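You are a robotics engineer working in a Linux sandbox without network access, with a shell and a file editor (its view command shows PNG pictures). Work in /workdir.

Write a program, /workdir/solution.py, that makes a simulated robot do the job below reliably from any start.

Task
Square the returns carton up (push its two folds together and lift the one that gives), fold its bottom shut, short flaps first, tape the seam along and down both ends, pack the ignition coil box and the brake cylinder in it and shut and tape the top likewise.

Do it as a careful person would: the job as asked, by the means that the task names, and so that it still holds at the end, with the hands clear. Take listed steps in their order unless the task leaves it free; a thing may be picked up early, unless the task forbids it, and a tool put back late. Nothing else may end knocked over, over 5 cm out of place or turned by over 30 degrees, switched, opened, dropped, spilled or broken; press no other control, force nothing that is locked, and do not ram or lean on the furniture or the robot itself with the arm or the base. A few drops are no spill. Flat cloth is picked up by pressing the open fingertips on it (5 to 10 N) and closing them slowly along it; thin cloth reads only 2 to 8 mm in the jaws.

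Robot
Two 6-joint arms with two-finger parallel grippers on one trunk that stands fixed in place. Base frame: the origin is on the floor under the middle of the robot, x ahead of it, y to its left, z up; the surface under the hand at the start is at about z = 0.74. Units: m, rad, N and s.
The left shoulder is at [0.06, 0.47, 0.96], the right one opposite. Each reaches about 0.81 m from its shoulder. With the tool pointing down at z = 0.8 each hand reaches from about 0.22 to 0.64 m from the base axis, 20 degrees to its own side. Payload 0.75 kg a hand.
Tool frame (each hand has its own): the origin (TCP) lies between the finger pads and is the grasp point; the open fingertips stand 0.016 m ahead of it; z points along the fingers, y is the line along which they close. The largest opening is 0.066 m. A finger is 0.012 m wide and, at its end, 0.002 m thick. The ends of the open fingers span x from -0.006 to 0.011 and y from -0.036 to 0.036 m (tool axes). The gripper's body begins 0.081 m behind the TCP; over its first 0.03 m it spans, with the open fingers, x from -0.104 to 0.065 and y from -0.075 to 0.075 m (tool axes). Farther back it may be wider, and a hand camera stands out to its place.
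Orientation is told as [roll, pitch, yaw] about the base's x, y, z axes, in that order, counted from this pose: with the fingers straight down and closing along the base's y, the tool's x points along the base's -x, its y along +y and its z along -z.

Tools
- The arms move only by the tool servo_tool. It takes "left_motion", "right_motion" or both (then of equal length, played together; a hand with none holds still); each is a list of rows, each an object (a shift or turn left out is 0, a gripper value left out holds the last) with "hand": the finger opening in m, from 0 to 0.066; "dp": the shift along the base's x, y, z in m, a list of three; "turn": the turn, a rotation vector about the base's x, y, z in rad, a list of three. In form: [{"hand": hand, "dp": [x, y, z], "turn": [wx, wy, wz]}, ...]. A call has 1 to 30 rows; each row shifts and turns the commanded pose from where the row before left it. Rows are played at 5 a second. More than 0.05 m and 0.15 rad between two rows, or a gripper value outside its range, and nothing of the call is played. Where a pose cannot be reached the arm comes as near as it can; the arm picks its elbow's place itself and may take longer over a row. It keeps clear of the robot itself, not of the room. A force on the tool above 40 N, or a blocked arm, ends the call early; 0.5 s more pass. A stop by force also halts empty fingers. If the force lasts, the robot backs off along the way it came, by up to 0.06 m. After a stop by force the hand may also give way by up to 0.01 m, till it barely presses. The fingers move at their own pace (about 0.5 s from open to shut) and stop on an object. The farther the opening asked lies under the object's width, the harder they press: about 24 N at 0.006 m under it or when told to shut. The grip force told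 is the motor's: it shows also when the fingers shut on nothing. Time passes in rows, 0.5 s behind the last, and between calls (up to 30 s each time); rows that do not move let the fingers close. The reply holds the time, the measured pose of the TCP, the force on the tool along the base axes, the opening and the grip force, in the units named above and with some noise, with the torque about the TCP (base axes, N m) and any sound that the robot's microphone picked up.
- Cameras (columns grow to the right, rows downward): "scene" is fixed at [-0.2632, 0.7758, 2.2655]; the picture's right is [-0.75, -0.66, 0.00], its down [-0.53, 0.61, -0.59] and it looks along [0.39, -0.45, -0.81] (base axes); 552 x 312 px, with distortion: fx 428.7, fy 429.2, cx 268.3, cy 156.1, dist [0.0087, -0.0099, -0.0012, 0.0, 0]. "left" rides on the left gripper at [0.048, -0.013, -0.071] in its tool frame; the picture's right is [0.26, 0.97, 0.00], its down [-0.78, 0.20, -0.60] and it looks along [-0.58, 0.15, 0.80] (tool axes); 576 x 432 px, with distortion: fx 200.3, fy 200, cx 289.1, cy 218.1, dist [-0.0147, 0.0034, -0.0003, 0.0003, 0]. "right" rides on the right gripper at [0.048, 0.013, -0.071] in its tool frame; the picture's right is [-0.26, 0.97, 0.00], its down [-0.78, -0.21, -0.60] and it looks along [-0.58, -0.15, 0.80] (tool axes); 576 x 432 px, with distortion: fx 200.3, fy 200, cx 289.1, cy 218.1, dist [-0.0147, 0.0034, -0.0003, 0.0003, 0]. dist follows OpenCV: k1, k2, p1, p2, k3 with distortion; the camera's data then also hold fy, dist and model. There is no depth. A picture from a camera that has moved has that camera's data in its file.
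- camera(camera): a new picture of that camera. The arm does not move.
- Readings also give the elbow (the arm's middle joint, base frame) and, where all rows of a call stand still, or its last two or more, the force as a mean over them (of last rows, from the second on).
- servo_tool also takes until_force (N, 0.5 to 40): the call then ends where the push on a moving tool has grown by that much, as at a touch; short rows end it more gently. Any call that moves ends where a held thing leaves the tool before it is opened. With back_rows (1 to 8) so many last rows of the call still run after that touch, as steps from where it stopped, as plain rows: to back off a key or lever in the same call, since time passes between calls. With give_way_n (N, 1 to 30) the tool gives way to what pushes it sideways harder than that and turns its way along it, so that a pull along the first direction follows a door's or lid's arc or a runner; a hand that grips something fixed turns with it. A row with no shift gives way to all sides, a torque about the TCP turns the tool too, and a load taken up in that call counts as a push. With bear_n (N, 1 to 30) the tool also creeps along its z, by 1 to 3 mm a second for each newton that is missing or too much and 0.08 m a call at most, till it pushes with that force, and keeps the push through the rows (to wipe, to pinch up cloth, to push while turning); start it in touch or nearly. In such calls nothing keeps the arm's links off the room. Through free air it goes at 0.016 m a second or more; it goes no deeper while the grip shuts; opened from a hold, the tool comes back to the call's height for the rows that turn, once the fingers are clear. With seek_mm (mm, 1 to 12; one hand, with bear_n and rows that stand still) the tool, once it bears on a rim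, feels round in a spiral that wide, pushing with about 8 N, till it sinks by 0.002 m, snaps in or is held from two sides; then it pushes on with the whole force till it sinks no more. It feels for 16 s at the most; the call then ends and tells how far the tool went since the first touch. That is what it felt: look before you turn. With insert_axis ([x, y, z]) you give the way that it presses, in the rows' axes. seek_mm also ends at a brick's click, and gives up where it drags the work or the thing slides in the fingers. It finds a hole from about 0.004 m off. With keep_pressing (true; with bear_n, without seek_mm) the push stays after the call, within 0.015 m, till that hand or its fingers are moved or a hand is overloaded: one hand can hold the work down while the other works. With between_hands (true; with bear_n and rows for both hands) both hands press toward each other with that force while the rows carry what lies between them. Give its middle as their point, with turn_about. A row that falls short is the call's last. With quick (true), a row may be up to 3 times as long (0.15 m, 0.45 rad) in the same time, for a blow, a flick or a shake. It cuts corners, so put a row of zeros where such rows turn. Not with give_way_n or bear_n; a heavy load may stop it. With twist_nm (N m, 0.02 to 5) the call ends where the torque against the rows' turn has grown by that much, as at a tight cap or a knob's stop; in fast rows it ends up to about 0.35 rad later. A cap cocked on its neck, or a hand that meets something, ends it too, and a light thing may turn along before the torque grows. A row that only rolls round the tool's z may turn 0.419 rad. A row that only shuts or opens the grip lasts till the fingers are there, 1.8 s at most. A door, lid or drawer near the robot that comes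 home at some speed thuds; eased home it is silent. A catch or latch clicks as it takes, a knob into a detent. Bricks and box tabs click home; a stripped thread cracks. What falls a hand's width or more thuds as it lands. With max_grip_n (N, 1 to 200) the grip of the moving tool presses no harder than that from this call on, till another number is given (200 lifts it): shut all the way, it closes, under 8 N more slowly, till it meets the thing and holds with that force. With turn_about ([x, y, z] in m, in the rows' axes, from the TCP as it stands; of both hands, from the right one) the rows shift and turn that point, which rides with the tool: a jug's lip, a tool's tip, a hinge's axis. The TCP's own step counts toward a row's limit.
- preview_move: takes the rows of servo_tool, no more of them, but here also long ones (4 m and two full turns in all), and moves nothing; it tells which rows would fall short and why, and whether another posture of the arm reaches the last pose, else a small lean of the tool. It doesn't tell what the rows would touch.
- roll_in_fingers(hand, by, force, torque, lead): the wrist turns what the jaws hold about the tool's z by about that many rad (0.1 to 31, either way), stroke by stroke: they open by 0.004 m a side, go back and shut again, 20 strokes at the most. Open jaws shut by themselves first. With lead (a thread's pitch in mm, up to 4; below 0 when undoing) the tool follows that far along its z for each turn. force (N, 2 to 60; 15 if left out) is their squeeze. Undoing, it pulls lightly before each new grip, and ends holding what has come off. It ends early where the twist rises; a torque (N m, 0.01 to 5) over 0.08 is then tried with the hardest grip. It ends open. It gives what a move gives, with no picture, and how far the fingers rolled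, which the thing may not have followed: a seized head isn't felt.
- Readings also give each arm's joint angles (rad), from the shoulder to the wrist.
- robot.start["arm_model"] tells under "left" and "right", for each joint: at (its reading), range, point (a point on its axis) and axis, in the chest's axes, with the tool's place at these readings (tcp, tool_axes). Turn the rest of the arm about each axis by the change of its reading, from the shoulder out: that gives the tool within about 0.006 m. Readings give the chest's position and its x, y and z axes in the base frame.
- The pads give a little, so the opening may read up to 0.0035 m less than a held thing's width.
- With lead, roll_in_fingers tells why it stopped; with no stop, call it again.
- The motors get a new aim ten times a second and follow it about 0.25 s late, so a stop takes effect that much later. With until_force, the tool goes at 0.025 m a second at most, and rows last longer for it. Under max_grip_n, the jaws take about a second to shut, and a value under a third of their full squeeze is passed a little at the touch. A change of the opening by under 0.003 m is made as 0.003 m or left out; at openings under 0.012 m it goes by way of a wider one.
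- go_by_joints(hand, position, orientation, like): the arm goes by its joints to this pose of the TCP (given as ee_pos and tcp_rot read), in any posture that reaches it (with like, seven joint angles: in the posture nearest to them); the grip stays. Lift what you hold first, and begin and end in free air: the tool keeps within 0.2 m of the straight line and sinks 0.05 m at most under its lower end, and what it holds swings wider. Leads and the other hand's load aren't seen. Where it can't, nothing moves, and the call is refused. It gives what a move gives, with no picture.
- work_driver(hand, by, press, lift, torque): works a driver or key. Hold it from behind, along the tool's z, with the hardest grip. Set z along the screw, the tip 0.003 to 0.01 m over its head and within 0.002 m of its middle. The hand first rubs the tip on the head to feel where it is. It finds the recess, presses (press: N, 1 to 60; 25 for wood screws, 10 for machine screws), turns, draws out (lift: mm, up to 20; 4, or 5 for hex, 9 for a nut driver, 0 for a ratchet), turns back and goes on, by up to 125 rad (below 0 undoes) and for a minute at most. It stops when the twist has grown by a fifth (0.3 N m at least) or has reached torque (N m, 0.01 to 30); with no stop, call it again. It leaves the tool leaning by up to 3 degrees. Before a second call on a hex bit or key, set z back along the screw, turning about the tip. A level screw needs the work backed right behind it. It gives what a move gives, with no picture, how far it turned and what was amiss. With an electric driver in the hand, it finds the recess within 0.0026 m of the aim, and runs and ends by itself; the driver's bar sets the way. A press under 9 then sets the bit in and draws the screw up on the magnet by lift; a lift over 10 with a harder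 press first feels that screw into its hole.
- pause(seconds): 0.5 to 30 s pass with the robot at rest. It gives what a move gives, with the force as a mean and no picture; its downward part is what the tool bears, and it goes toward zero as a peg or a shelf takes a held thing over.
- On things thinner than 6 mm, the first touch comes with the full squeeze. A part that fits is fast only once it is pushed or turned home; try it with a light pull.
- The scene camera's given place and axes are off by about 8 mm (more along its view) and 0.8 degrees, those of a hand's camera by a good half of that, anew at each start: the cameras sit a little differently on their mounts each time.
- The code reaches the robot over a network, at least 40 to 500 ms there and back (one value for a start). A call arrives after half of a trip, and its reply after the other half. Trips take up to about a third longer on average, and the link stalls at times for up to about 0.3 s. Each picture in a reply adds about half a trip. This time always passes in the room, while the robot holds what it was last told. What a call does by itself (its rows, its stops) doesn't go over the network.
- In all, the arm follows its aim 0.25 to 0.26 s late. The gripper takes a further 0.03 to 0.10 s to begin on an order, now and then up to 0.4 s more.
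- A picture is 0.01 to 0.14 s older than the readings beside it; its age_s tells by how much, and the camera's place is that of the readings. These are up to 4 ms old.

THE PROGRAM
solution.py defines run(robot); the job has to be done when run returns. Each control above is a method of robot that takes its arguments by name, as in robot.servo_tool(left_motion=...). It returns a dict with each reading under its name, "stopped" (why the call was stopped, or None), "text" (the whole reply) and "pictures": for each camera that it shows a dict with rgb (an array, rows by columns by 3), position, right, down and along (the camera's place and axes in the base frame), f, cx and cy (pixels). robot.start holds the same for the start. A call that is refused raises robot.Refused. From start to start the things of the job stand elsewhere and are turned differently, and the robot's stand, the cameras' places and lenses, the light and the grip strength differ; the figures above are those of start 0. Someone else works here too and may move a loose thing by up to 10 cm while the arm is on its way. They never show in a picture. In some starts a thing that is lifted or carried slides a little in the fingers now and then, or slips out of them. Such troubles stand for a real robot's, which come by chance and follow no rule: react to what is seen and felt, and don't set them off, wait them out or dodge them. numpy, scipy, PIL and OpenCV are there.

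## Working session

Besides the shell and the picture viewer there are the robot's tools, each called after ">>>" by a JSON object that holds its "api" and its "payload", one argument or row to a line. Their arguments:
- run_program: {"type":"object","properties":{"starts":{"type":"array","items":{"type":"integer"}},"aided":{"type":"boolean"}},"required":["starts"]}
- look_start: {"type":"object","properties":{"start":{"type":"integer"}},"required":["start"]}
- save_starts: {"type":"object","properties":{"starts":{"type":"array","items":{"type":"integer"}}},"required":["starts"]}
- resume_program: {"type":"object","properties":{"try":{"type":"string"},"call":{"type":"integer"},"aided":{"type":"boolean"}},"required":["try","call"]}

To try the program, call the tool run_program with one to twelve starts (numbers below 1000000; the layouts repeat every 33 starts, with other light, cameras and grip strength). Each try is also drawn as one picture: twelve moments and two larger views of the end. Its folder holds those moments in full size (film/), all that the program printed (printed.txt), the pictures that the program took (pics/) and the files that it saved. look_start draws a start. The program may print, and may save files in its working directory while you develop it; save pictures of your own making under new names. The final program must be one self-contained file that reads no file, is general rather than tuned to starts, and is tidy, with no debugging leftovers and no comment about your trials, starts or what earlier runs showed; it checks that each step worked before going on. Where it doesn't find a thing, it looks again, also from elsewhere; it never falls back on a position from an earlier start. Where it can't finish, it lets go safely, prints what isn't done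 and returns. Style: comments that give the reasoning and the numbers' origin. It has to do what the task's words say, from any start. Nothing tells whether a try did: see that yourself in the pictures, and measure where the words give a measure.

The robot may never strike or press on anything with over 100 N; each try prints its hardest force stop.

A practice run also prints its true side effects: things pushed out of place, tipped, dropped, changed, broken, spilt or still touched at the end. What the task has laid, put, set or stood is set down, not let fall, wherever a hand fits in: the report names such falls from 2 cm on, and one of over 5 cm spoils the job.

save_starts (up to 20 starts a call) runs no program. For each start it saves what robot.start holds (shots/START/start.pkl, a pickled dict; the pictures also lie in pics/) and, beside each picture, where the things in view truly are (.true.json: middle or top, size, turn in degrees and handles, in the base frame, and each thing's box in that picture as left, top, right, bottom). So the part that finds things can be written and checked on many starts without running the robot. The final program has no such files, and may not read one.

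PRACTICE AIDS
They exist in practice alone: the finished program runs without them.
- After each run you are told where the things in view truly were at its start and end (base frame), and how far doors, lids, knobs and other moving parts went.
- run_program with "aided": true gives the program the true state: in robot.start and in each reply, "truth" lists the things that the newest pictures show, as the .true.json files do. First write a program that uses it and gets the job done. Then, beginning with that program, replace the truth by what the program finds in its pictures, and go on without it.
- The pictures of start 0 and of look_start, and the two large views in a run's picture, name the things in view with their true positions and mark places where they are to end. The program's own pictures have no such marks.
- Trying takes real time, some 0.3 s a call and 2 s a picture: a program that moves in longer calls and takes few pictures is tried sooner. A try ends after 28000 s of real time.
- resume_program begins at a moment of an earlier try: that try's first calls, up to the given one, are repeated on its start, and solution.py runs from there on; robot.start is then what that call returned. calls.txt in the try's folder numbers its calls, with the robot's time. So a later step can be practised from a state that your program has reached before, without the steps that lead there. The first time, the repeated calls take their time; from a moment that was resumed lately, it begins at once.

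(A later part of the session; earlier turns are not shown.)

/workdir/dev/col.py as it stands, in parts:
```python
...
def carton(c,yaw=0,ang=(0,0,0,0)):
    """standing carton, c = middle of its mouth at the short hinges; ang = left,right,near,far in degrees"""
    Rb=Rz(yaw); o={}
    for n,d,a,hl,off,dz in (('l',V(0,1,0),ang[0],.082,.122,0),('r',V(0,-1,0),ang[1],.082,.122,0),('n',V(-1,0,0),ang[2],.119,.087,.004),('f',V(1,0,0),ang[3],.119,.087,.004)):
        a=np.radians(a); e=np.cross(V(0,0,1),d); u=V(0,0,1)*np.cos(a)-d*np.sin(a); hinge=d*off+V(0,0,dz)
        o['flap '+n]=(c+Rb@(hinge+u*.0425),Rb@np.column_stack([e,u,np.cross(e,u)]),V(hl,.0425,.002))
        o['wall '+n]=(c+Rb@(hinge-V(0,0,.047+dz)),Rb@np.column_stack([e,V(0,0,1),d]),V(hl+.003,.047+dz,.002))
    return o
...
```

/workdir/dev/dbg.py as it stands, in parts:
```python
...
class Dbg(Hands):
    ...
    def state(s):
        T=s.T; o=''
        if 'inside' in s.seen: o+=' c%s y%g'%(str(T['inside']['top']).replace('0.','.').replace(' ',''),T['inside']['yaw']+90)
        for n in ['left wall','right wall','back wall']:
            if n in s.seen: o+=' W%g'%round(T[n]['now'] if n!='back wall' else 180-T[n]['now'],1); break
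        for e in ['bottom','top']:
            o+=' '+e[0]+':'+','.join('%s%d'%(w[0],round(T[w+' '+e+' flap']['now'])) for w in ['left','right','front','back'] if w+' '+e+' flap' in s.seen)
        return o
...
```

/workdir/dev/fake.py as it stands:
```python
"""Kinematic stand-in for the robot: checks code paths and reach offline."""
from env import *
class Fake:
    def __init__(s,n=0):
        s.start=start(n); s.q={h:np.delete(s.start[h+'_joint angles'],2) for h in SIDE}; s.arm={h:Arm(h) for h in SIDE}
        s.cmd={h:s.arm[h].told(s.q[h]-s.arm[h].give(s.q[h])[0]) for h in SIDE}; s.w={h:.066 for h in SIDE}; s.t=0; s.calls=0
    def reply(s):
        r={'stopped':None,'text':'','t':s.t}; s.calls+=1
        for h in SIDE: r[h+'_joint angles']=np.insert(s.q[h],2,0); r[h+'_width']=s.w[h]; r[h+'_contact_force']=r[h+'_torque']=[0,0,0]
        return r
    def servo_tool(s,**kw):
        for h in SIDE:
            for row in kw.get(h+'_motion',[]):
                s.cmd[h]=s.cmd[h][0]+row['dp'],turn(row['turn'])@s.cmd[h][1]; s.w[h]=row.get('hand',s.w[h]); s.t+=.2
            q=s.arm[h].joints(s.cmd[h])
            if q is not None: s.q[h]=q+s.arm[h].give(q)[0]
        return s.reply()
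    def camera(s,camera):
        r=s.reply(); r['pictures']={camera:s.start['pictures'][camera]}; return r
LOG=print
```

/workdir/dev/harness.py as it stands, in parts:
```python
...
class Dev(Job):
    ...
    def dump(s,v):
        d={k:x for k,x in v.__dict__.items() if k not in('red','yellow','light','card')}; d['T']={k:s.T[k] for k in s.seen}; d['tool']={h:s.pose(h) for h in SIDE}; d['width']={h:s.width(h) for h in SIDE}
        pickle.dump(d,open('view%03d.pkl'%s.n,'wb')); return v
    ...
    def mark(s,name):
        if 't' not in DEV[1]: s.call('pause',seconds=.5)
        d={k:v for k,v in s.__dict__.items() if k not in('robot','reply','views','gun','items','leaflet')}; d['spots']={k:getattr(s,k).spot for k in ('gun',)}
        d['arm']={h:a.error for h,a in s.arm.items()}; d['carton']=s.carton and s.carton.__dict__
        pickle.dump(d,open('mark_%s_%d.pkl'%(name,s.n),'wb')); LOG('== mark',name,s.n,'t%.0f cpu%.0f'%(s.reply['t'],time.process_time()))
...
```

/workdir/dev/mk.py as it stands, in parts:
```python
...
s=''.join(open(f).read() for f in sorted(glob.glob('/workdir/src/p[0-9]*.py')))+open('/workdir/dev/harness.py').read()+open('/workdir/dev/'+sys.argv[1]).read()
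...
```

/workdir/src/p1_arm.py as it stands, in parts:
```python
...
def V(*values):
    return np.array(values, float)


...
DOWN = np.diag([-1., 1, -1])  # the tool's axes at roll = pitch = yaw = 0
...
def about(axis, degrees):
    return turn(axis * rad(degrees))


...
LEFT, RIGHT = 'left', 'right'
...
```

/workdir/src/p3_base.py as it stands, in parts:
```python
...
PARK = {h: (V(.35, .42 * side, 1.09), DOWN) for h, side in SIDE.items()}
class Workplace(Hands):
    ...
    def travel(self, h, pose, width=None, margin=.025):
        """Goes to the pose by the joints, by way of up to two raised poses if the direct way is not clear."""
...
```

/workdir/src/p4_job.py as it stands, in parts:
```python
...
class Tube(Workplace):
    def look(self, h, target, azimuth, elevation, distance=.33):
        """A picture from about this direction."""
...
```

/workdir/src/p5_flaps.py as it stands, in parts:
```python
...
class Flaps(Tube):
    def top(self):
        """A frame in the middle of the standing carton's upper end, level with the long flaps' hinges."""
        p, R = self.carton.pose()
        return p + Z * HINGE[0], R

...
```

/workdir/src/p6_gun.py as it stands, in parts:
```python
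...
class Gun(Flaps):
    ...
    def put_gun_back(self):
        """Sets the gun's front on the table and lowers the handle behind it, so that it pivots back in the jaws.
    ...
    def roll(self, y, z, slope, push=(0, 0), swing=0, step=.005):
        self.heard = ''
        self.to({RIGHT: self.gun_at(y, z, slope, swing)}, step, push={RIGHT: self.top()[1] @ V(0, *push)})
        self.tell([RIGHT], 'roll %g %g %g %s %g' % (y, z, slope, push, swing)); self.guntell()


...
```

```bash
cd /workdir; cat src/p5_flaps.py src/p6_gun.py dev/harness.py dev/m4.py dev/mk.py dev/dry.py dev/env.py dev/l.sh
```

```text
# ---------------------------------------------------------------------------------------------- the flaps

END, EDGE = (LONG + BOARD) / 2, (SHORT + BOARD) / 2  # from the middle to the hinges of the short and long flaps


class Flaps(Tube):

    def top(self):
        """A frame in the middle of the standing carton's upper end, level with the long flaps' hinges."""
        p, R = self.carton.pose()
        return p + Z * HINGE[0], R

    def fold_pair(self, poses, normal, angles):
        """Folds two flaps at once, so that the pushes cancel. poses(angle, radius) are the hands' on the flaps. A
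        hand that stays behind would slide to the hinge and lose its lever, so it then pushes harder. A crease
        keeps 0.6 of its angle once it has been held for some seconds."""
        for h, pose in poses(-20, .08).items():
            self.travel(h, shifted(pose, Z * .05), 0)
        self.to(poses(-15), .012, free=True)
        force = dict.fromkeys(SIDE, 6.)
        for angle in angles:
            self.to(poses(angle), .006, push={h: -force[h] * normal(h, angle) for h in SIDE})
            force = {h: np.clip(force[h] + 400 * self.lag(h) @ normal(h, angle), 3, 15) for h in SIDE}
        self.hold(SIDE, 30)
        self.through({h: [poses(a)[h] for a in np.linspace(angles[-1], .4 * angles[-1], 4)] for h in SIDE}, .008, free=True)
        self.by({h: Z * .1 + .02 * side * self.top()[1][:, 1] for h, side in SIDE.items()}, .02, free=True)

    def fold_short_flaps(self):
        """Folded to 154 degrees, which upright fingers just allow, they stay flat by themselves."""
        top = self.top()

        def poses(angle, radius=.05):
            point = V(0, END, HINGE[1] - HINGE[0]) + radius * heading(-90, 90 - angle) + .005 * heading(90, angle)
            lean = np.interp(angle, (60, 130), (25, 0))
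            return {h: tip_at(top, point * V(1, side, 1), frame(heading(-90 * side, lean - 90), -Y * side))
                    for h, side in SIDE.items()}

        self.fold_pair(poses, lambda h, angle: top[1] @ heading(90 * SIDE[h], angle),
                       (15, 45, 75, 105, 130, 145, 156))
        self.carton.state[[9 + R_END, 9 + L_END]] = 92

    def fold_long_flaps(self):
        """The left hand takes the near flap and the right hand the far one, each leaning to its own side."""
        top = self.top()

        def poses(angle, radius=.068):
            point = V(-EDGE, -.015, 0) + radius * heading(0, 90 - angle) + .005 * heading(180, angle)
            return {h: tip_at(top, point * V(side, side, 1), frame(heading(-90 * side, -48), Z))
                    for h, side in SIDE.items()}

        self.fold_pair(poses, lambda h, angle: top[1] @ heading(90 + 90 * SIDE[h], angle),
                       (10, 18, 26, 34, 42, 52, 64, 77, 90))
        self.carton.state[[9 + FAR, 9 + NEAR]] = 54

    def hold_flaps(self):
        """The left hand's open fingers come down on both long flaps and press them flat."""
        top = self.top()

        def pose(height):
            return tip_at(top, V(0, .045, height), frame(heading(-90, -48), Z))

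        self.travel(LEFT, pose(.09), OPEN)
        self.to({LEFT: pose(.055)}, .01, free=True)
        self.to({LEFT: pose(.006)}, .005, push={LEFT: -14 * Z})
        self.carton.state[[9 + FAR, 9 + NEAR]] = 90

    def anchor(self):
        """The left hand presses on the near flap, out of the gun's way, so that the carton does not slide."""
        pose = tip_at(self.top(), V(-.064, .05, .005), frame(-heading(140, 42), -Z))
        self.travel(LEFT, shifted(pose, Z * .04), 0)
        self.to({LEFT: shifted(pose, Z * .006)}, .008, free=True)
        self.to({LEFT: pose}, .001, push={LEFT: -20 * Z})


# ---------------------------------------------------------------------------------------------- the tape gun

def held(grasp):
    """The gun's frame in the tool's axes. It pivots about the line of the jaws (0: along the fingers), may lie
    shifted along its x and z, and has some degrees of play between the fingers."""
    pivot, x, z, swing, y = grasp
    R = about(Y, pivot) @ frame(-X, Z) @ about(Z, swing)
    return y * Y - R @ V(x, 0, z), R


def chain(a, b):
    return a[0] + a[1] @ b[0], a[1] @ b[1]


def inverse(pose):
    return -pose[1].T @ pose[0], pose[1].T


class Gun(Flaps):

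    def find(self, h, thing, near, span, distance):
        """Two pictures from above, and two more from other sides if those do not show it."""
        views, toward = [], int(np.degrees(math.atan2(*(self.arm[h].shoulder[:2] - near[:2])[::-1])))
        for azimuths in ((-50, 50), (-100, 100)):
            views += [self.look(h, on_table(*near)[0], toward + azimuth, 62, distance) for azimuth in azimuths]
            quality = thing.locate(views, near, span)
            LOG('  find', thing.name, thing.spot, round(quality, 2))
            if quality > .6:
                self.things[thing.name] = thing.box()
                return
        raise Trouble(f'the {thing.name} is not found')

    def set_grasp(self, grasp):
        self.grasp, (p, R) = grasp, held(grasp)
        balls = V((-.04, 0, 0, .022), (.05, 0, 0, .03), (.13, .027, 0, .058), (.19, -.015, 0, .035), (*ROLLER, .028))
        self.load[RIGHT] = np.c_[p + balls[:, :3] @ R.T, balls[:, 3]]
        self.nose[RIGHT], self.burden[RIGHT] = p + R @ ROLLER, (4.5 * Z, p + R @ V(.11, .01, 0))

    def see_grasp(self, span=0):
        """Measures in the hand's own picture how the gun sits."""
        self.load[RIGHT] = np.zeros((0, 4))
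        view = self.picture(RIGHT)
        self.dump(view)

    def take_gun(self):
        gun = self.gun
        self.find(RIGHT, gun, V(.5, -.66, 0), (.18, .15, 40), .36)
        self.find(RIGHT, gun, gun.spot, (.1, .1, 20), .26)
        grasp = V(-65, .008, 0, 0, 0)
        pose = chain(gun.pose(), inverse(held(grasp)))
        self.travel(RIGHT, shifted(pose, Z * .09), .05)
        self.to({RIGHT: shifted(pose, Z * .045)}, .015, free=True)
        self.settle([RIGHT])
        self.to({RIGHT: pose}, .01, free=True)
        self.grip({RIGHT: 0}, 5)
        self.holding.add(RIGHT)
        del self.things[gun.name]
        self.by({RIGHT: Z * .12}, .012)
        self.set_grasp(V(-10, *grasp[1:]))
        self.to({RIGHT: (V(.5, -.58, 1.06), about(Y, -25) @ DOWN)}, .012)

    def put_gun_back(self):
        """Sets the gun's front on the table and lowers the handle behind it, so that it pivots back in the jaws.
        While it stands steeply the front cannot slide forward, so it is drawn back a little."""
        front, way = V(.246, 0, -.028), []
        for slope, back, lean in ((70, .08, self.grasp[0] + 20), (58, .09, 57), (45, .1, 50), (22, .05, 38), (0, 0, 25)):
            R = about(Y, slope)
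            way.append(chain(self.gun.pose(), (front - back * X + R @ (.006 * X - front), about(Y, -lean) @ DOWN)))
        self.through({RIGHT: [shifted(way[0], Z * .08), shifted(way[0], Z * .015)]}, .02)
        self.through({RIGHT: way}, .008)
        self.holding.discard(RIGHT)
        self.load[RIGHT], self.nose[RIGHT], self.burden[RIGHT] = np.zeros((0, 4)), Z * TIP, (0 * Z, 0 * Z)
        self.grip({RIGHT: .05}, 4)
        self.by({RIGHT: Z * .09}, .015, free=True)
        self.things[self.gun.name] = self.gun.box()

    def gun_at(self, y, z, slope, swing=0):
        """The tool's pose with the roller's middle here over the seam, and the handle rising at this slope."""
        R = frame(X, heading(90, -slope))
        grasp = self.grasp + V(0, 0, 0, swing, 0)
        return chain(chain(self.top(), (V(0, y, z) - R @ ROLLER, R)), inverse(held(grasp)))

    def roll(self, y, z, slope, push=(0, 0), swing=0, step=.005):
        self.heard = ''
        self.to({RIGHT: self.gun_at(y, z, slope, swing)}, step, push={RIGHT: self.top()[1] @ V(0, *push)})
        self.tell([RIGHT], 'roll %g %g %g %s %g' % (y, z, slope, push, swing)); self.guntell()


class Job(Gun):
    pass

# ======================= development only
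import pickle, base64, traceback, time, zlib
np.set_printoptions(suppress=True,precision=4,linewidth=250)
_log=open('log.txt','w'); _n=[0]
def LOG(*a): _log.write(' '.join(str(x) for x in a)+'\n'); _log.flush()
def mm(v): return ','.join('%d'%round(1000*x) for x in v)
def TRACE(views,scene,points,edges,miss):
    boxes,poses=scene; _n[0]+=1
    for i,view in enumerate(views[:3]):
        im=view.rgb[:,:,::-1].copy(); k,n,uv,w,free=edges[i]; m=view.pixels(located(boxes,points,k),poses[i])
        for j in range(len(k)):
            cv2.circle(im,tuple(int(round(t)) for t in m[j]),1,((0,255,0) if free[j] else (255,255,0)) if w[j]>0 and abs(miss[i][j])<1.5 else (0,0,255) if free[j] else (255,0,255),-1)
        cv2.imwrite('fit%03d_%d.jpg'%(DEV[0].n,i),im)
DEV=[None,None]; RAW=[]
def SAVE(name,im): cv2.imwrite('%s%03d.jpg'%(name,DEV[0].n),im)
class Dev(Job):
    loud=False; raw=False
    def call(s,tool,**kw):
        r=super().call(tool,**kw); s.n+=1; s.note(r); DEV[1]=r
        x=[l for l in r['text'].split('\n') if l and not l.startswith(('taken','left_','right_','chest','t: ','truth')) and (s.raw or 'joints allow' not in l)]
        if x: LOG('  NOTE #%d'%s.n,[l[:300] for l in x])
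        return r
    def play(s,paths,*a,**k):
        super().play(paths,*a,**k)
        if s.loud: s.tell([h for h in SIDE if h in paths])
    def note(s,r):
        t=r.get('truth') or []; s.seen=[x['name'].replace('returns carton ','') for x in t]; s.T.update(zip(s.seen,t))
    def real(s):
        T=s.T; o=''
        if 'left wall' in s.seen and 'right wall' in s.seen:
            a,b=(V(*T[n]['centre']) for n in ('left wall','right wall')); o+=' c(%s) y%.1f'%(mm((a+b)/2),(np.degrees(math.atan2(*(a-b)[1::-1])))%180-90)
        else:
            for n in ('left wall','right wall','back wall'):
                if n in s.seen: o+=' %s(%s)'%(n[0],mm(T[n]['centre'])); break
        for n in ['left wall','right wall','back wall']:
            if n in s.seen: o+=' W%g'%round(T[n]['now'] if n!='back wall' else 180-T[n]['now'],1); break
        for e in ['bottom','top']:
            o+=' '+e[0]+':'+','.join('%s%d'%(w[0],round(T[w+' '+e+' flap']['now'])) for w in ['left','right','front','back'] if w+' '+e+' flap' in s.seen)
        return o
    def tell(s,hands=(),tag=''):
        o='#%d t%.0f %s'%(s.n,s.reply['t'],tag)
        for h in hands: o+=' %s(%s) e%s F%s w%.0f'%(h[0].upper(),mm(s.pose(h)[0]),mm(s.lag(h)),mm(V(*s.reply[h+'_contact_force'])/1000),s.width(h)*1000)
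        LOG(o+s.real())
    def dump(s,v):
        d={k:x for k,x in v.__dict__.items() if k not in('red','yellow','light','card')}; d['T']={k:s.T[k] for k in s.seen}; d['tool']={h:s.pose(h) for h in SIDE}; d['width']={h:s.width(h) for h in SIDE}
        pickle.dump(d,open('view%03d.pkl'%s.n,'wb')); return v
    def gunpose(s):
        if 'red tape gun' not in s.seen: return None
        g=s.T['red tape gun']; p,R=s.pose(RIGHT); c=V(*g['centre']); h=V(*g['handles'][0])
        e=unit(c-h); n=unit(np.cross(e,R[:,1])); gx=turn(-n*.1808)@e; return h,np.column_stack([gx,np.cross(n,gx),n])
    def guntell(s,tag=''):
        g=s.gunpose()
        if g is None: return LOG('   gun unseen',tag)
        p,R=chain(inverse(s.pose(RIGHT)),g); o=-R.T@p; r=chain(g,(ROLLER,np.eye(3))); r=chain(inverse(s.top()),r); a=-r[1][:,0]
        LOG('   gun',tag,'pivot %.1f swing %.1f at %s w%.1f | roller %s th %.0f lat %.0f'%(np.degrees(math.atan2(R[0,0],R[2,0])),np.degrees(math.asin(R[1,0])),mm(o),1000*s.width(RIGHT),mm(r[0]),np.degrees(math.atan2(a[2],-a[1])),np.degrees(a[0])))
    def model(s,tag=''):
        c=s.carton; LOG('   model',tag,'c(%s) y%.1f W%.1f'%(mm(c.pose()[0]),*c.state[3:5]),np.round(c.state[5:]).astype(int),'| true'+s.real())
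    def mark(s,name):
        if 't' not in DEV[1]: s.call('pause',seconds=.5)
        d={k:v for k,v in s.__dict__.items() if k not in('robot','reply','views','gun','items','leaflet')}; d['spots']={k:getattr(s,k).spot for k in ('gun',)}
        d['arm']={h:a.error for h,a in s.arm.items()}; d['carton']=s.carton and s.carton.__dict__
        pickle.dump(d,open('mark_%s_%d.pkl'%(name,s.n),'wb')); LOG('== mark',name,s.n,'t%.0f cpu%.0f'%(s.reply['t'],time.process_time()))
def run(robot):
    s=DEV[0]=Dev(robot); s.n=0; s.T={}; s.note(robot.start)
    if STATE:
        d=pickle.loads(zlib.decompress(base64.b64decode(STATE)))
        for h,e in d.pop('arm').items(): s.arm[h].error=e
        c=d.pop('carton')
        for k,v in d.pop('spots',{}).items(): getattr(s,k).spot=v
        if c: s.carton=Carton(0,0,0); s.carton.__dict__.update(c)
        s.__dict__.update(d)
    try: main(s)
    except Exception: LOG('\n'.join(l for l in traceback.format_exc().split('\n') if '^' not in l and '~~' not in l)[-500:]); s.tell(SIDE)
def main(s):
    s.travel(LEFT,PARK[LEFT],0); s.loud=True
    s.put_gun_back(); s.loud=False; LOG(s.T['red tape gun'])
    s.dump(s.look(RIGHT,s.top()[0]-Y*.12-Z*.03,-90,30,.25)); s.dump(s.look(LEFT,s.top()[0]+Y*.12-Z*.03,90,30,.25)); s.mark('back')
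"""mk.py main.py [run[:start] mark]  -> solution.py"""
import sys,glob,base64,zlib,py_compile
s=''.join(open(f).read() for f in sorted(glob.glob('/workdir/src/p[0-9]*.py')))+open('/workdir/dev/harness.py').read()+open('/workdir/dev/'+sys.argv[1]).read()
st=''
if len(sys.argv)>2:
    r=sys.argv[2].split(':'); f=sorted(glob.glob('/workdir/runs/%03d_start%s/mark_%s_*.pkl'%(int(r[0]),r[1] if len(r)>1 else '*',sys.argv[3])))[0]
    st=base64.b64encode(zlib.compress(open(f,'rb').read())).decode(); print('resume',f.split('/')[3],f.split('_')[-1][:-4])
open('/workdir/solution.py','w').write(s+'\nSTATE=%r\n'%st); py_compile.compile('/workdir/solution.py',doraise=True)
"""dry.py: runs solution.py against the kinematic stand-in"""
import os,sys,tempfile,pickle,numpy as np
os.chdir(tempfile.mkdtemp()); G={}; exec(compile(open('/workdir/solution.py').read(),'solution.py','exec'),G)
src=open('/workdir/dev/fake.py').read().replace('from env import *','').replace('LOG=print','')
G['start']=lambda n: pickle.load(open('/workdir/shots/%d/start.pkl'%n,'rb')); exec(src,G)
f=G['Fake'](0)
if G['STATE']:
    import zlib,base64; d=pickle.loads(zlib.decompress(base64.b64decode(G['STATE']))); f.q=dict(d['q']); f.cmd=dict(d['sent']); f.start=dict(f.reply(),pictures=f.start['pictures'])
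G['Carton'].search=lambda *a,**k:None; G['Carton'].fit=lambda *a,**k:(1,200)
def _loc(s,v,near,span):
    s.spot=np.array({'tape gun':(.478,-.64,0)}.get(s.name,near),float); return 1
G['Thing'].locate=_loc
G['Hands'].touch=lambda *a,**k:None
G['run'](f); L=open('log.txt').read().split('\n'); print('\n'.join(L[-int(sys.argv[1]) if len(sys.argv)>1 else -8:]),f.calls,'calls')
import pickle, json, glob, time, sys
for f in sorted(glob.glob('/workdir/src/p[0-9]*.py')): exec(compile(open(f).read(),f,'exec'))
np.set_printoptions(suppress=True,precision=4,linewidth=200)
LAST=[]
def LOG(*a): print(*a)
def SAVE(n,im): cv2.imwrite('/workdir/view/%s.png'%n,im)
def TRACE(*a): LAST[:]=a
def drawn(i=0,scale=1):
    views,(boxes,poses),points,edges,miss=LAST; view=views[i]
    im=cv2.resize(view.rgb[:,:,::-1],None,fx=scale,fy=scale,interpolation=cv2.INTER_CUBIC)
    k,n,uv,w,free=edges[i]; m=view.pixels(located(boxes,points,k),poses[i])
    for j in range(len(k)):
        cv2.circle(im,tuple(int(round(t)) for t in (m[j]+.5)*scale-.5),1,((0,255,0) if free[j] else (255,255,0)) if w[j]>0 and abs(miss[i][j])<1.5 else (0,0,255) if free[j] else (255,0,255),-1)
    return im
def sheet(ims,cols,name='a',size=None):
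    ims=[cv2.resize(i,size or ims[0].shape[1::-1],interpolation=cv2.INTER_AREA) for i in ims]
    while len(ims)%cols: ims.append(np.zeros_like(ims[0]))
    cv2.imwrite('/workdir/view/%s.png'%name,np.vstack([np.hstack(ims[i:i+cols]) for i in range(0,len(ims),cols)]))
def start(n): return pickle.load(open('/workdir/shots/%d/start.pkl'%n,'rb'))
def truth(n):
    T={}
    for c in ('scene','left','right'):
        for t in json.load(open('/workdir/shots/%d/pics/000_%s.true.json'%(n,c)))['things']: T[t['name'].replace('returns carton ','')]=t
    return T
def loadview(f):
    d=pickle.load(open(f,'rb')); p,R=d['pose']
    v=View(dict(rgb=d['rgb'],position=p,right=R[:,0],down=R[:,1],along=R[:,2],f=d['focus'][0],fy=d['focus'][1],cx=d['centre'][0],cy=d['centre'][1],dist=d['distortion'])); v.__dict__.update(d); return v
def views(run,st=0): return [loadview(f) for f in sorted(glob.glob('/workdir/runs/%03d_start%d/view*.pkl'%(run,st)))]
def ortho(v,c,z,span=(.36,.2),res=.0005,yaw=0):
    R=about(Z,yaw); xs=np.arange(-span[0]/2,span[0]/2,res); ys=np.arange(span[1]/2,-span[1]/2,-res)
    P=np.stack(np.meshgrid(xs,ys),-1); P=np.concatenate([P,0*P[...,:1]],-1)@R.T+V(c[0],c[1],z); uv=np.float32(v.pixels(P))
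    return cv2.remap(v.rgb[:,:,::-1].copy(),uv[...,0],uv[...,1],cv2.INTER_CUBIC)
#!/bin/bash
# l.sh [lines] : tail of the logs of the last run
d=$(ls -d /workdir/runs/* | tail -1); n=$(basename $d | cut -c1-3); for d in /workdir/runs/${n}_*; do echo == $(basename $d); cat $d/log.txt $d/printed.txt | tail -${1:-60} | cut -c1-${2:-260}; done
```

```bash
cd /workdir
cat runs/080_start0/log.txt | cut -c1-220; cat runs/080_start0/printed.txt | tail -30 | cut -c1-250; ls runs/080_start0 runs/080_start0/film
```

```text
#260 t516 roll 0.138 -0.04 95 (-3, 0) 2 R(286,14,1112) e0,0,-5 F3,20,1 w22 l(305,-53,876) W90 b:l94,r94,f90,b90 t:l0,r0,f0,b1
   gun  pivot 42.8 swing 0.5 at 2,0,-11 w21.8 | roller 4,136,-43 th 96 lat -0
  NOTE #261 ['heard: rip']
#261 t518 roll 0.136 -0.04 95 (-6, 0) 8 R(284,12,1113) e-2,-1,-4 F-2,-8,-9 w23 l(305,-53,876) W90 b:l94,r94,f90,b90 t:l0,r0,f0,b1
   gun  pivot 42.8 swing 6.4 at 1,1,-11 w23.1 | roller 0,137,-44 th 94 lat -0
#262 t519 roll 0.136 -0.022 94 (-6, 2) 8 R(283,7,1137) e-4,-1,1 F-1,-6,-8 w23 l(305,-53,876) W90 b:l94,r94,f90,b90 t:l0,r0,f0,b1
   gun  pivot 42.9 swing 5.9 at 0,1,-11 w23.1 | roller -1,136,-21 th 94 lat -0
  NOTE #263 ['heard: rip']
#263 t521 roll 0.136 -0.005 92 (-6, 2) 8 R(284,-1,1156) e-4,-1,1 F1,14,-2 w23 l(305,-53,876) W90 b:l94,r94,f90,b90 t:l0,r0,f0,b1
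   gun  pivot 42.4 swing 6.2 at 0,2,-11 w23.1 | roller 4,136,-4 th 91 lat -1
#264 t522 roll 0.136 -0.002 88 (-3, 2) 2 R(294,-19,1158) e2,-3,-2 F2,16,2 w22 l(305,-53,876) W89.9 b:l94,r94,f90,b90 t:l0,r0,f0,b1
   gun  pivot 43.7 swing 3.2 at 0,1,-12 w22.1 | roller 5,137,-5 th 87 lat 0
#265 t524 roll 0.133 0.01 85 (-3, 0) 2 R(295,-32,1170) e1,-1,-3 F2,15,3 w22 l(305,-53,876) W89.9 b:l94,r94,f90,b90 t:l0,r0,f0,b1
   gun  pivot 43.8 swing 2.3 at 0,2,-12 w22.1 | roller 3,131,6 th 85 lat 0
#266 t526 roll 0.122 0.015 80 (-3, -5) 2 R(298,-61,1172) e-2,1,-6 F3,12,4 w22 l(305,-53,876) W89.9 b:l94,r94,f90,b90 t:l0,r0,f0,b1
   gun  pivot 43.7 swing 2.4 at 0,1,-11 w22.1 | roller -2,127,9 th 79 lat 1
  NOTE #267 ['heard: rip']
#267 t528 roll 0.1 0.014 76 (-3, -9) 3 R(300,-94,1170) e-6,5,-6 F2,13,5 w23 l(305,-53,876) W89.9 b:l94,r94,f90,b90 t:l0,r0,f0,b1
   gun  pivot 43.0 swing 5.7 at -1,2,-11 w23.1 | roller -4,126,9 th 71 lat 0
  NOTE #268 ['heard: rip, rip']
#268 t533 roll 0.03 0.014 70 (-3, -9) 3 R(323,-197,1170) e1,-4,-3 F1,5,8 w23 l(304,-53,876) W89.9 b:l94,r94,f90,b90 t:l0,r0,f1,b0
   gun  pivot 42.5 swing 6.4 at -1,2,-9 w23.1 | roller 6,42,14 th 65 lat -1
  NOTE #269 ['heard: rip, rip, rip, rip']
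#269 t538 roll -0.04 0.014 62 (-3, -9) 4 R(340,-296,1160) e0,-2,-3 F3,4,8 w23 l(304,-53,876) W89.9 b:l94,r94,f90,b90 t:l0,r0,f1,b0
   gun  pivot 42.7 swing 6.2 at -1,2,-9 w23.1 | roller 3,-29,15 th 58 lat -1
  NOTE #270 ['heard: rip, rip, rip']
#270 t542 roll -0.09 0.014 48 (-3, -8) 6 R(358,-396,1134) e0,-3,-3 F1,2,7 w23 l(304,-53,876) W89.9 b:l94,r94,f90,b90 t:l0,r0,f1,b0
   gun  pivot 42.3 swing 6.1 at -1,2,-8 w23.1 | roller 6,-86,15 th 46 lat -2
  NOTE #271 ['heard: rip']
#271 t546 roll -0.118 0.014 38 (-3, -6) 7 R(368,-453,1110) e0,-1,-1 F2,2,6 w23 l(304,-53,876) W89.9 b:l94,r94,f90,b90 t:l0,r0,f1,b0
   gun  pivot 42.9 swing 6.3 at -1,3,-8 w23.1 | roller 4,-116,15 th 36 lat -1
#272 t547 roll -0.13 0.012 36 (-3, -2) 2 R(370,-474,1098) e-1,-4,-5 F1,1,-2 w23 l(304,-53,876) W89.9 b:l94,r94,f90,b90 t:l0,r0,f1,b0
   gun  pivot 40.0 swing -4.9 at -4,1,-7 w22.8 | roller 11,-159,-19 th 45 lat -3
#273 t548 roll -0.137 0.003 35 (0, -3) 0 R(372,-481,1086) e-1,-2,-6 F2,1,-2 w22 l(304,-53,876) W89.9 b:l94,r94,f90,b90 t:l0,r0,f1,b0
   gun  pivot 40.1 swing -4.8 at -4,1,-7 w22.4 | roller 9,-154,-23 th 41 lat -3
#274 t550 roll -0.136 -0.012 35 (5, -3) -3 R(370,-477,1070) e-3,2,-7 F1,0,-2 w22 l(304,-53,876) W89.9 b:l94,r94,f90,b90 t:l0,r0,f1,b0
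   gun  pivot 40.5 swing -4.9 at -4,1,-8 w22.4 | roller 5,-138,-28 th 37 lat -2
#275 t551 roll -0.136 -0.03 35 (7, -3) -4 R(371,-477,1052) e-2,1,-6 F0,-3,-1 w23 l(304,-53,876) W89.9 b:l94,r94,f90,b90 t:l0,r0,f1,b0
   gun  pivot 40.6 swing -5.1 at -4,1,-7 w22.8 | roller 5,-138,-44 th 37 lat -2
  NOTE #276 ['heard: snap, rip']
#276 t553 roll -0.136 -0.05 35 (7, -3) -4 R(369,-477,1033) e-4,2,-5 F1,-5,1 w23 l(304,-53,876) W89.9 b:l94,r94,f90,b90 t:l0,r0,f1,b0
   gun  pivot 40.7 swing -5.4 at -4,1,-7 w22.8 | roller 4,-138,-65 th 37 lat -2
#277 t556 roll -0.136 -0.05 50 (6, 0) -4 R(362,-431,1072) e-3,1,-5 F0,-4,-8 w23 l(304,-53,876) W89.9 b:l94,r94,f90,b90 t:l0,r0,f1,b0
   gun  pivot 41.9 swing -6.1 at -3,-1,-8 w22.8 | roller 2,-139,-62 th 52 lat -1
#278 t559 roll -0.138 -0.05 62 (6, 0) -4 R(358,-393,1100) e0,-3,1 F1,-7,-3 w23 l(304,-53,876) W89.9 b:l94,r94,f90,b90 t:l0,r0,f1,b0
   gun  pivot 43.5 swing -5.8 at -4,1,-8 w23.1 | roller 4,-149,-56 th 64 lat -1
#279 t561 roll -0.19 -0.04 62 (0, 0) 0 R(366,-441,1106) e0,0,-3 F-4,2,-8 w23 l(304,-53,876) W89.9 b:l94,r94,f90,b90 t:l0,r0,f1,b0
   gun  pivot 43.9 swing -6.1 at -4,0,-8 w23.1 | roller -3,-212,-54 th 68 lat 1
  NOTE #280 ['heard: snap']
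#280 t563 roll -0.22 0.08 70 (0, 0) 0 R(366,-440,1233) e0,-1,-5 F-4,0,-10 w23 l(304,-53,876) W89.9 b:l94,r94,f90,b90 t:l0,r0,f1,b0
   gun  pivot 43.8 swing -5.7 at -4,1,-9 w22.8 | roller -1,-243,67 th 76 lat 1
#281 t565  l(304,-53,876) W89.9 b:l94,r94,f90,b90 t:l0,r0,f1,b0
== mark taped 281 t565 cpu1
runs/080_start0:
calls.txt
film
film.png
log.txt
mark_taped_281.pkl
pics
printed.txt
solution.py
view283.pkl
view285.pkl

runs/080_start0/film:
00_453s.png
01_477s.png
02_477s.png
03_503s.png
04_503s.png
05_533s.png
06_533s.png
07_561s.png
08_561s.png
09_575s.png
10_575s.png
11_575s.png
```

```bash
cd /workdir; cat runs/079_start0/log.txt | cut -c1-200 | tail -90; ls view; cat shots/0/pics/000_scene.true.json | head -c 3500
```

```text
   gun  pivot 43.7 swing 0.3 at 1,1,-10 w21.8 | roller 2,-73,102 th 72 lat 0
#239 t481  L(322,-126,946) e0,1,2 F0,2,19 w65 l(309,-61,876) W90 b:l94,r93,f90,b90 t:l0,r0,f0,b2
#241 t483 roll -0.075 0.03 72 (0, 0) 0 R(345,-297,1185) e2,0,-4 F6,4,2 w22 l(309,-61,876) W90 b:l94,r93,f90,b90 t:l0,f-1
   gun  pivot 43.7 swing -0.6 at 1,1,-9 w21.8 | roller 2,-80,27 th 73 lat 0
  NOTE #242 ['heard: rip']
#242 t484 roll -0.075 0.014 72 (0, -9) 0 R(343,-298,1173) e0,-2,0 F1,1,11 w22 l(309,-61,876) W90 b:l94,r94,f90,b90 t:l0,f-1
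   gun  pivot 43.7 swing -0.6 at 1,1,-9 w21.8 | roller 2,-77,15 th 72 lat -0
  NOTE #243 ['heard: rip']
#243 t487 roll -0.12 0.014 72 (0, -9) 0 R(348,-340,1170) e-2,1,-3 F-1,2,2 w22 l(309,-61,876) W90 b:l94,r94,f90,b90 t:l0,f-1
   gun  pivot 42.4 swing 1.2 at 1,1,-9 w21.8 | roller 3,-106,15 th 69 lat -1
#244 t488 roll -0.139 0.01 72 (0, 0) 0 R(353,-361,1167) e0,-1,-2 F2,2,-2 w22 l(309,-61,876) W90 b:l94,r94,f90,b90 t:l0,f-1
   gun  pivot 42.6 swing -0.4 at 1,0,-9 w21.8 | roller 4,-143,9 th 73 lat -1
#245 t490 roll -0.139 -0.014 72 (0, 0) 0 R(355,-362,1143) e2,-2,-2 F5,1,1 w22 l(309,-61,876) W90 b:l94,r94,f90,b90 t:l0,f-1
   gun  pivot 42.7 swing -0.2 at 0,1,-8 w21.8 | roller 5,-144,-16 th 73 lat -1
#246 t492 roll -0.16 0 72 (0, 0) 0 R(357,-382,1155) e0,-2,-4 F-4,1,-9 w22 l(309,-61,876) W90 b:l94,r94,f90,b90 t:l0,f-1
   gun  pivot 42.9 swing 0.2 at 0,1,-8 w21.8 | roller 2,-162,-4 th 72 lat -0
#247 t493 roll -0.17 0.08 72 (0, 0) 0 R(359,-392,1234) e0,-2,-4 F-3,1,-10 w22 l(309,-61,876) W90 b:l94,r94,f90,b90 t:l0,f-1
   gun  pivot 42.4 swing -0.1 at 1,1,-8 w21.8 | roller 4,-175,76 th 73 lat -1
  NOTE #248 ['heard: snap']
#249 t496  l(305,-53,876) W90 b:l94,r94,f90,b90 t:l0,f0
== mark tacked 250 t497 cpu1
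#253 t506  L(252,-139,949) e3,-2,7 F0,-5,27 w0 l(305,-53,876) W90 b:l94,r94,f90,b90 t:l0,f0
#255 t510 roll 0.1 0.06 80 (0, 0) 0 R(306,-93,1218) e-2,-1,-4 F-2,-9,-11 w22 l(305,-53,876) W90 b:l94,r94,f90,b90 t:l0
   gun  pivot 43.3 swing -0.6 at 1,1,-11 w21.8 | roller 1,97,57 th 80 lat 0
#256 t512 roll 0.16 0.04 88 (0, 0) 0 R(289,0,1198) e-4,0,-3 F-3,-14,-13 w22 l(305,-53,876) W90 b:l94,r94,f90,b90 t:l0
   gun  pivot 42.7 swing -0.1 at 1,2,-11 w21.8 | roller 1,161,38 th 87 lat -0
#257 t514 roll 0.16 -0.04 95 (0, 0) 0 R(287,27,1115) e-1,-1,-2 F0,2,0 w22 l(305,-53,876) W90 b:l94,r94,f90,b90 t:l0
   gun  pivot 43.3 swing -0.2 at 2,1,-11 w21.8 | roller 2,161,-40 th 94 lat 0
== mark wall 259 t515 cpu1
#260 t517 roll 0.136 -0.04 95 (-3, 0) 0 R(290,5,1112) e-2,0,-4 F1,13,-2 w22 l(305,-53,876) W90 b:l94,r94,f90,b90 t:l0
   gun  pivot 43.2 swing 0.7 at 1,1,-12 w21.8 | roller 2,144,-45 th 93 lat 0
#261 t518 roll 0.136 -0.04 95 (-6, 0) 0 R(291,3,1112) e-1,-1,-5 F2,14,-1 w22 l(305,-53,876) W90 b:l94,r94,f90,b90 t:l0
   gun  pivot 43.0 swing 1.5 at 1,1,-11 w21.8 | roller 2,145,-45 th 92 lat 0
#262 t519 roll 0.136 -0.04 95 (-6, 0) 3 R(290,3,1111) e-2,-2,-5 F-2,-11,-10 w22 l(305,-53,876) W90 b:l94,r94,f90,b90 t:l0
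   gun  pivot 42.9 swing 4.5 at 1,2,-12 w22.4 | roller 1,145,-47 th 92 lat 0
  NOTE #263 ['heard: rip']
#263 t520 roll 0.136 -0.04 95 (-6, 0) 6 R(288,4,1112) e-4,0,-4 F-2,-10,-10 w23 l(305,-53,876) W90 b:l94,r94,f90,b90 t:l0
   gun  pivot 42.8 swing 5.8 at -1,2,-12 w23.1 | roller 1,145,-46 th 92 lat -0
#264 t521 roll 0.136 -0.04 95 (-9, 0) 6 R(288,3,1112) e-4,-1,-4 F-3,-6,-9 w23 l(304,-53,876) W90 b:l94,r94,f90,b90 t:l0
   gun  pivot 42.7 swing 6.5 at 1,2,-11 w23.1 | roller 0,146,-46 th 92 lat -0
#265 t522 roll 0.136 -0.04 95 (-9, 0) 9 R(289,2,1111) e-3,-2,-5 F-2,-10,-12 w25 l(304,-53,876) W90 b:l94,r94,f90,b90 t:l0
   gun  pivot 45.5 swing 9.5 at 0,3,-12 w24.8 | roller -10,146,-48 th 91 lat 2
a.png
b.png
m0.png
m1.png
m2.png
{"time_s": 0.0, "things": [{"name": "returns carton", "centre": [0.352, -0.065, 0.742], "size": [0.24, 0.101, 0.004], "yaw": -90.0, "tilt": 0, "foot_top_z": [0.74, 0.743]}, {"name": "ignition coil box", "centre": [0.461, 0.373, 0.767], "size": [0.11, 0.05, 0.055], "yaw": -166.0, "tilt": 0, "foot_top_z": [0.74, 0.795], "box": [182, 207, 214, 234]}, {"name": "returns carton inside", "top": [0.307, -0.065, 0.828], "size": [0.228, 0.158], "yaw": -90.0}, {"name": "brake cylinder", "centre": [0.409, 0.245, 0.763], "size": [0.092, 0.038, 0.046], "yaw": 80.0, "tilt": 0, "foot_top_z": [0.74, 0.786], "box": [221, 199, 238, 215]}, {"name": "returns carton left wall", "centre": [0.352, -0.03, 0.749], "moves": "turns", "axis": [-1.0, 0.0, 0.0], "pivot": [0.352, -0.115, 0.75], "now": 2.0, "shut_open": [90.0, 0.0], "box": [265, 155, 307, 193]}, {"name": "returns carton left bottom flap", "centre": [0.262, -0.03, 0.749], "handles": [[0.227, -0.057, 0.75]], "moves": "turns", "axis": [0.0, -1.0, 0.03], "pivot": [0.305, -0.03, 0.749], "now": 0.0, "shut_open": [90.0, 0.0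], "box": [282, 167, 323, 204]}, {"name": "returns carton front bottom flap", "centre": [0.258, -0.065, 0.742], "handles": [[0.223, -0.026, 0.742]], "moves": "turns", "axis": [0.0, 1.0, 0.0], "pivot": [0.301, -0.065, 0.742], "now": 0.0, "shut_open": [90.0, 0.0], "box": [283, 168, 333, 205]}, {"name": "returns carton left top flap", "centre": [0.442, -0.03, 0.749], "handles": [[0.477, -0.03, 0.749]], "moves": "turns", "axis": [0.0, 1.0, -0.03], "pivot": [0.399, -0.03, 0.749], "now": 0.0, "shut_open": [90.0, 0.0], "box": [253, 145, 290, 179]}, {"name": "returns carton front top flap", "centre": [0.446, -0.065, 0.742], "handles": [[0.481, -0.065, 0.742]], "moves": "turns", "axis": [0.0, -1.0, 0.0], "pivot": [0.403, -0.065, 0.742], "now": 0.0, "shut_open": [90.0, 0.0], "box": [255, 144, 290, 178]}, {"name": "returns carton back wall", "centre": [0.352, -0.235, 0.752], "moves": "turns", "axis": [-1.0, 0.0, 0.0], "pivot": [0.352, -0.355, 0.75], "now": 178.0, "shut_open": [90.0, 0.0], "box": [290, 123, 341, 168]}, {"name": "returns carton back bottom flap", "centre": [0.258, -0.235, 0.752], "handles": [[0.223, -0.274, 0.752]], "moves": "turns", "axis": [0.0, -1.0, 0.0], "pivot": [0.301, -0.235, 0.752], "now": 0.0, "shut_open": [90.0, 0.0], "box": [309, 135, 356, 178]}, {"name": "returns carton back top flap", "centre": [0.446, -0.235, 0.752], "handles": [[0.481, -0.235, 0.752]], "moves": "turns", "axis": [0.0, 1.0, 0.0], "pivot": [0.403, -0.235, 0.752], "now": 0.0, "shut_open": [90.0, 0.0], "box": [276, 115, 322, 154]}, {"name": "carton leaflet", "centre": [0.682, -0.15, 0.873], "size": [0.42, 0.193, 0.265], "yaw": -90.0, "tilt": 0, "foot_top_z": [0.74, 1.005], "box": [200, 48, 289, 147]}]}
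```

```bash
cd /workdir/dev; cat > m4.py <<'EOF'
def main(s):
    s.carton.state[:4]=(.3265,-.173,.876,10)
    for a in [(.138,-.04,95,(-3,0),2),(.136,-.04,95,(-6,0),8),(.136,-.022,94,(-6,2),8),(.136,-.005,92,(-6,2),8),(.136,-.002,88,(-3,2),2),(.133,.01,85,(-3,0),2),(.122,.017,80,(-3,-2),2),(.10,.014,76,(-3,-9),4),(.03,.014,70,(-3,-9),5),(-.04,.014,62,(-3,-9),6),(-.09,.014,48,(-3,-8),6),(-.114,.014,38,(-3,-6),7)]:
        s.roll(*a)
    s.mark('edge')
    for a in [(-.116,.014,37,(-2,-2),2),(-.118,.014,36,(-2,-2),-4),(-.128,.013,35,(-1,-3),-5),(-.136,.006,35,(2,-3),-5),(-.137,-.004,35,(5,-2),-5),(-.137,-.008,35,(10,-2),-6),(-.137,-.025,35,(10,-3),-6),(-.137,-.05,35,(10,-3),-6),(-.14,-.05,35,(0,0),-6),(-.19,-.04,40,(0,0),-5),(-.21,.04,55,(0,0),-5),(-.21,.08,65,(0,0),-3)]:
        s.roll(*a)
    s.mark('taped')
    s.travel(LEFT,PARK[LEFT],0)
    s.put_gun_back()
    s.dump(s.look(RIGHT,s.top()[0]-Y*.12-Z*.03,-90,30,.25)); s.dump(s.look(LEFT,s.top()[0]+Y*.12-Z*.03,90,30,.25)); s.mark('back')
EOF
python3 mk.py m4.py 79:0 wall; python3 dry.py 6
```

```text
resume 079_start0 259
   gun unseen 
#283 t38 roll -0.21 0.08 65 (0, 0) -3 R(366,-447,1242) e-2,2,9 F0,0,0 w66 b: t:
   gun unseen 
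== mark taped 283 t38 cpu1
== mark back 293 t64 cpu1
 35 calls
```

>>> {"api": "resume_program", "payload": {
  "try": "079_start0",
  "call": 259,
  "aided": true
}}

```text
start 0: the program ran to its end; ended at 600 s after 35 calls; force stops 0; side effects: none; picture: runs/082_start0/film.png
truly, at the start (base frame, m): returns carton middle [0.352, -0.065, 0.742], turned -90.0 degrees; ignition coil box middle [0.461, 0.373, 0.767], turned -166.0 degrees; returns carton inside top [0.307, -0.065, 0.828], turned -90.0 degrees; brake cylinder middle [0.409, 0.245, 0.763], turned 80.0 degrees; returns carton left wall middle [0.352, -0.03, 0.749], turned to 2.0 degrees (shut 90.0, open 0.0); returns carton left bottom flap middle [0.262, -0.03, 0.749], turned to 0.0 degrees (shut 90.0, open 0.0); returns carton front bottom flap middle [0.258, -0.065, 0.742], turned to 0.0 degrees (shut 90.0, open 0.0); returns carton left top flap middle [0.442, -0.03, 0.749], turned to 0.0 degrees (shut 90.0, open 0.0); returns carton front top flap middle [0.446, -0.065, 0.742], turned to 0.0 degrees (shut 90.0, open 0.0); returns carton back wall middle [0.352, -0.235, 0.752], turned to 178.0 degrees (shut 90.0, open 0.0); returns carton back bottom flap middle [0.258, -0.235, 0.752], turned to 0.0 degrees (shut 90.0, open 0.0); returns carton back top flap middle [0.446, -0.235, 0.752], turned to 0.0 degrees (shut 90.0, open 0.0); carton leaflet middle [0.682, -0.15, 0.873], turned -90.0 degrees
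truly, at the end (base frame, m): returns carton middle [0.273, -0.122, 0.876], turned -90.0 degrees; ignition coil box middle [0.461, 0.373, 0.767], turned -166.0 degrees; returns carton inside top [0.36, -0.122, 0.921], turned -90.0 degrees; brake cylinder middle [0.409, 0.245, 0.763], turned 80.0 degrees; returns carton left bottom flap middle [0.36, -0.043, 0.92], turned to 93.7 degrees (shut 90.0, open 0.0); returns carton left wall middle [0.36, 0.0, 0.876], turned to 89.9 degrees (shut 90.0, open 0.0); returns carton front bottom flap middle [0.316, -0.122, 0.927], turned to 90.5 degrees (shut 90.0, open 0.0); returns carton back bottom flap middle [0.403, -0.121, 0.927], turned to 90.4 degrees (shut 90.0, open 0.0); returns carton right wall middle [0.36, -0.243, 0.876], turned to 89.9 degrees (shut 90.0, open 0.0); returns carton left top flap middle [0.36, 0.0, 0.787], turned to 0.0 degrees (shut 90.0, open 0.0); returns carton right bottom flap middle [0.36, -0.2, 0.921], turned to 93.6 degrees (shut 90.0, open 0.0); returns carton back wall middle [0.447, -0.121, 0.876], turned to 90.1 degrees (shut 90.0, open 0.0); returns carton right top flap middle [0.36, -0.243, 0.787], turned to -0.0 degrees (shut 90.0, open 0.0); returns carton front top flap middle [0.272, -0.122, 0.783], turned to -1.0 degrees (shut 90.0, open 0.0); returns carton back top flap middle [0.445, -0.121, 0.783], turned to 1.9 degrees (shut 90.0, open 0.0); red tape gun middle [0.572, -0.633, 0.769], turned -2.0 degrees
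truly, parts that move: returns carton left wall turns from 90 (shut) to 0 (open) degrees: 2 at the start, 2 to 90 on the way, 89.9 at the end; returns carton left bottom flap turns from 90 (shut) to 0 (open) degrees: 0 at the start, 0 to 93.7 on the way, 93.7 at the end; returns carton front bottom flap turns from 90 (shut) to 0 (open) degrees: 0 at the start, 0 to 90.5 on the way, 90.5 at the end; returns carton left top flap turns from 90 (shut) to 0 (open) degrees: 0 at the start, 0 to 0 on the way, 0 at the end; returns carton front top flap turns from 90 (shut) to 0 (open) degrees: 0 at the start, -1 to 0.4 on the way, -1 at the end; returns carton back wall turns from 90 (shut) to 0 (open) degrees: 178 at the start, 90 to 178 on the way, 90.1 at the end; returns carton back bottom flap turns from 90 (shut) to 0 (open) degrees: 0 at the start, 0 to 90.4 on the way, 90.4 at the end; returns carton back top flap turns from 90 (shut) to 0 (open) degrees: 0 at the start, 0 to 1.9 on the way, 1.9 at the end
```

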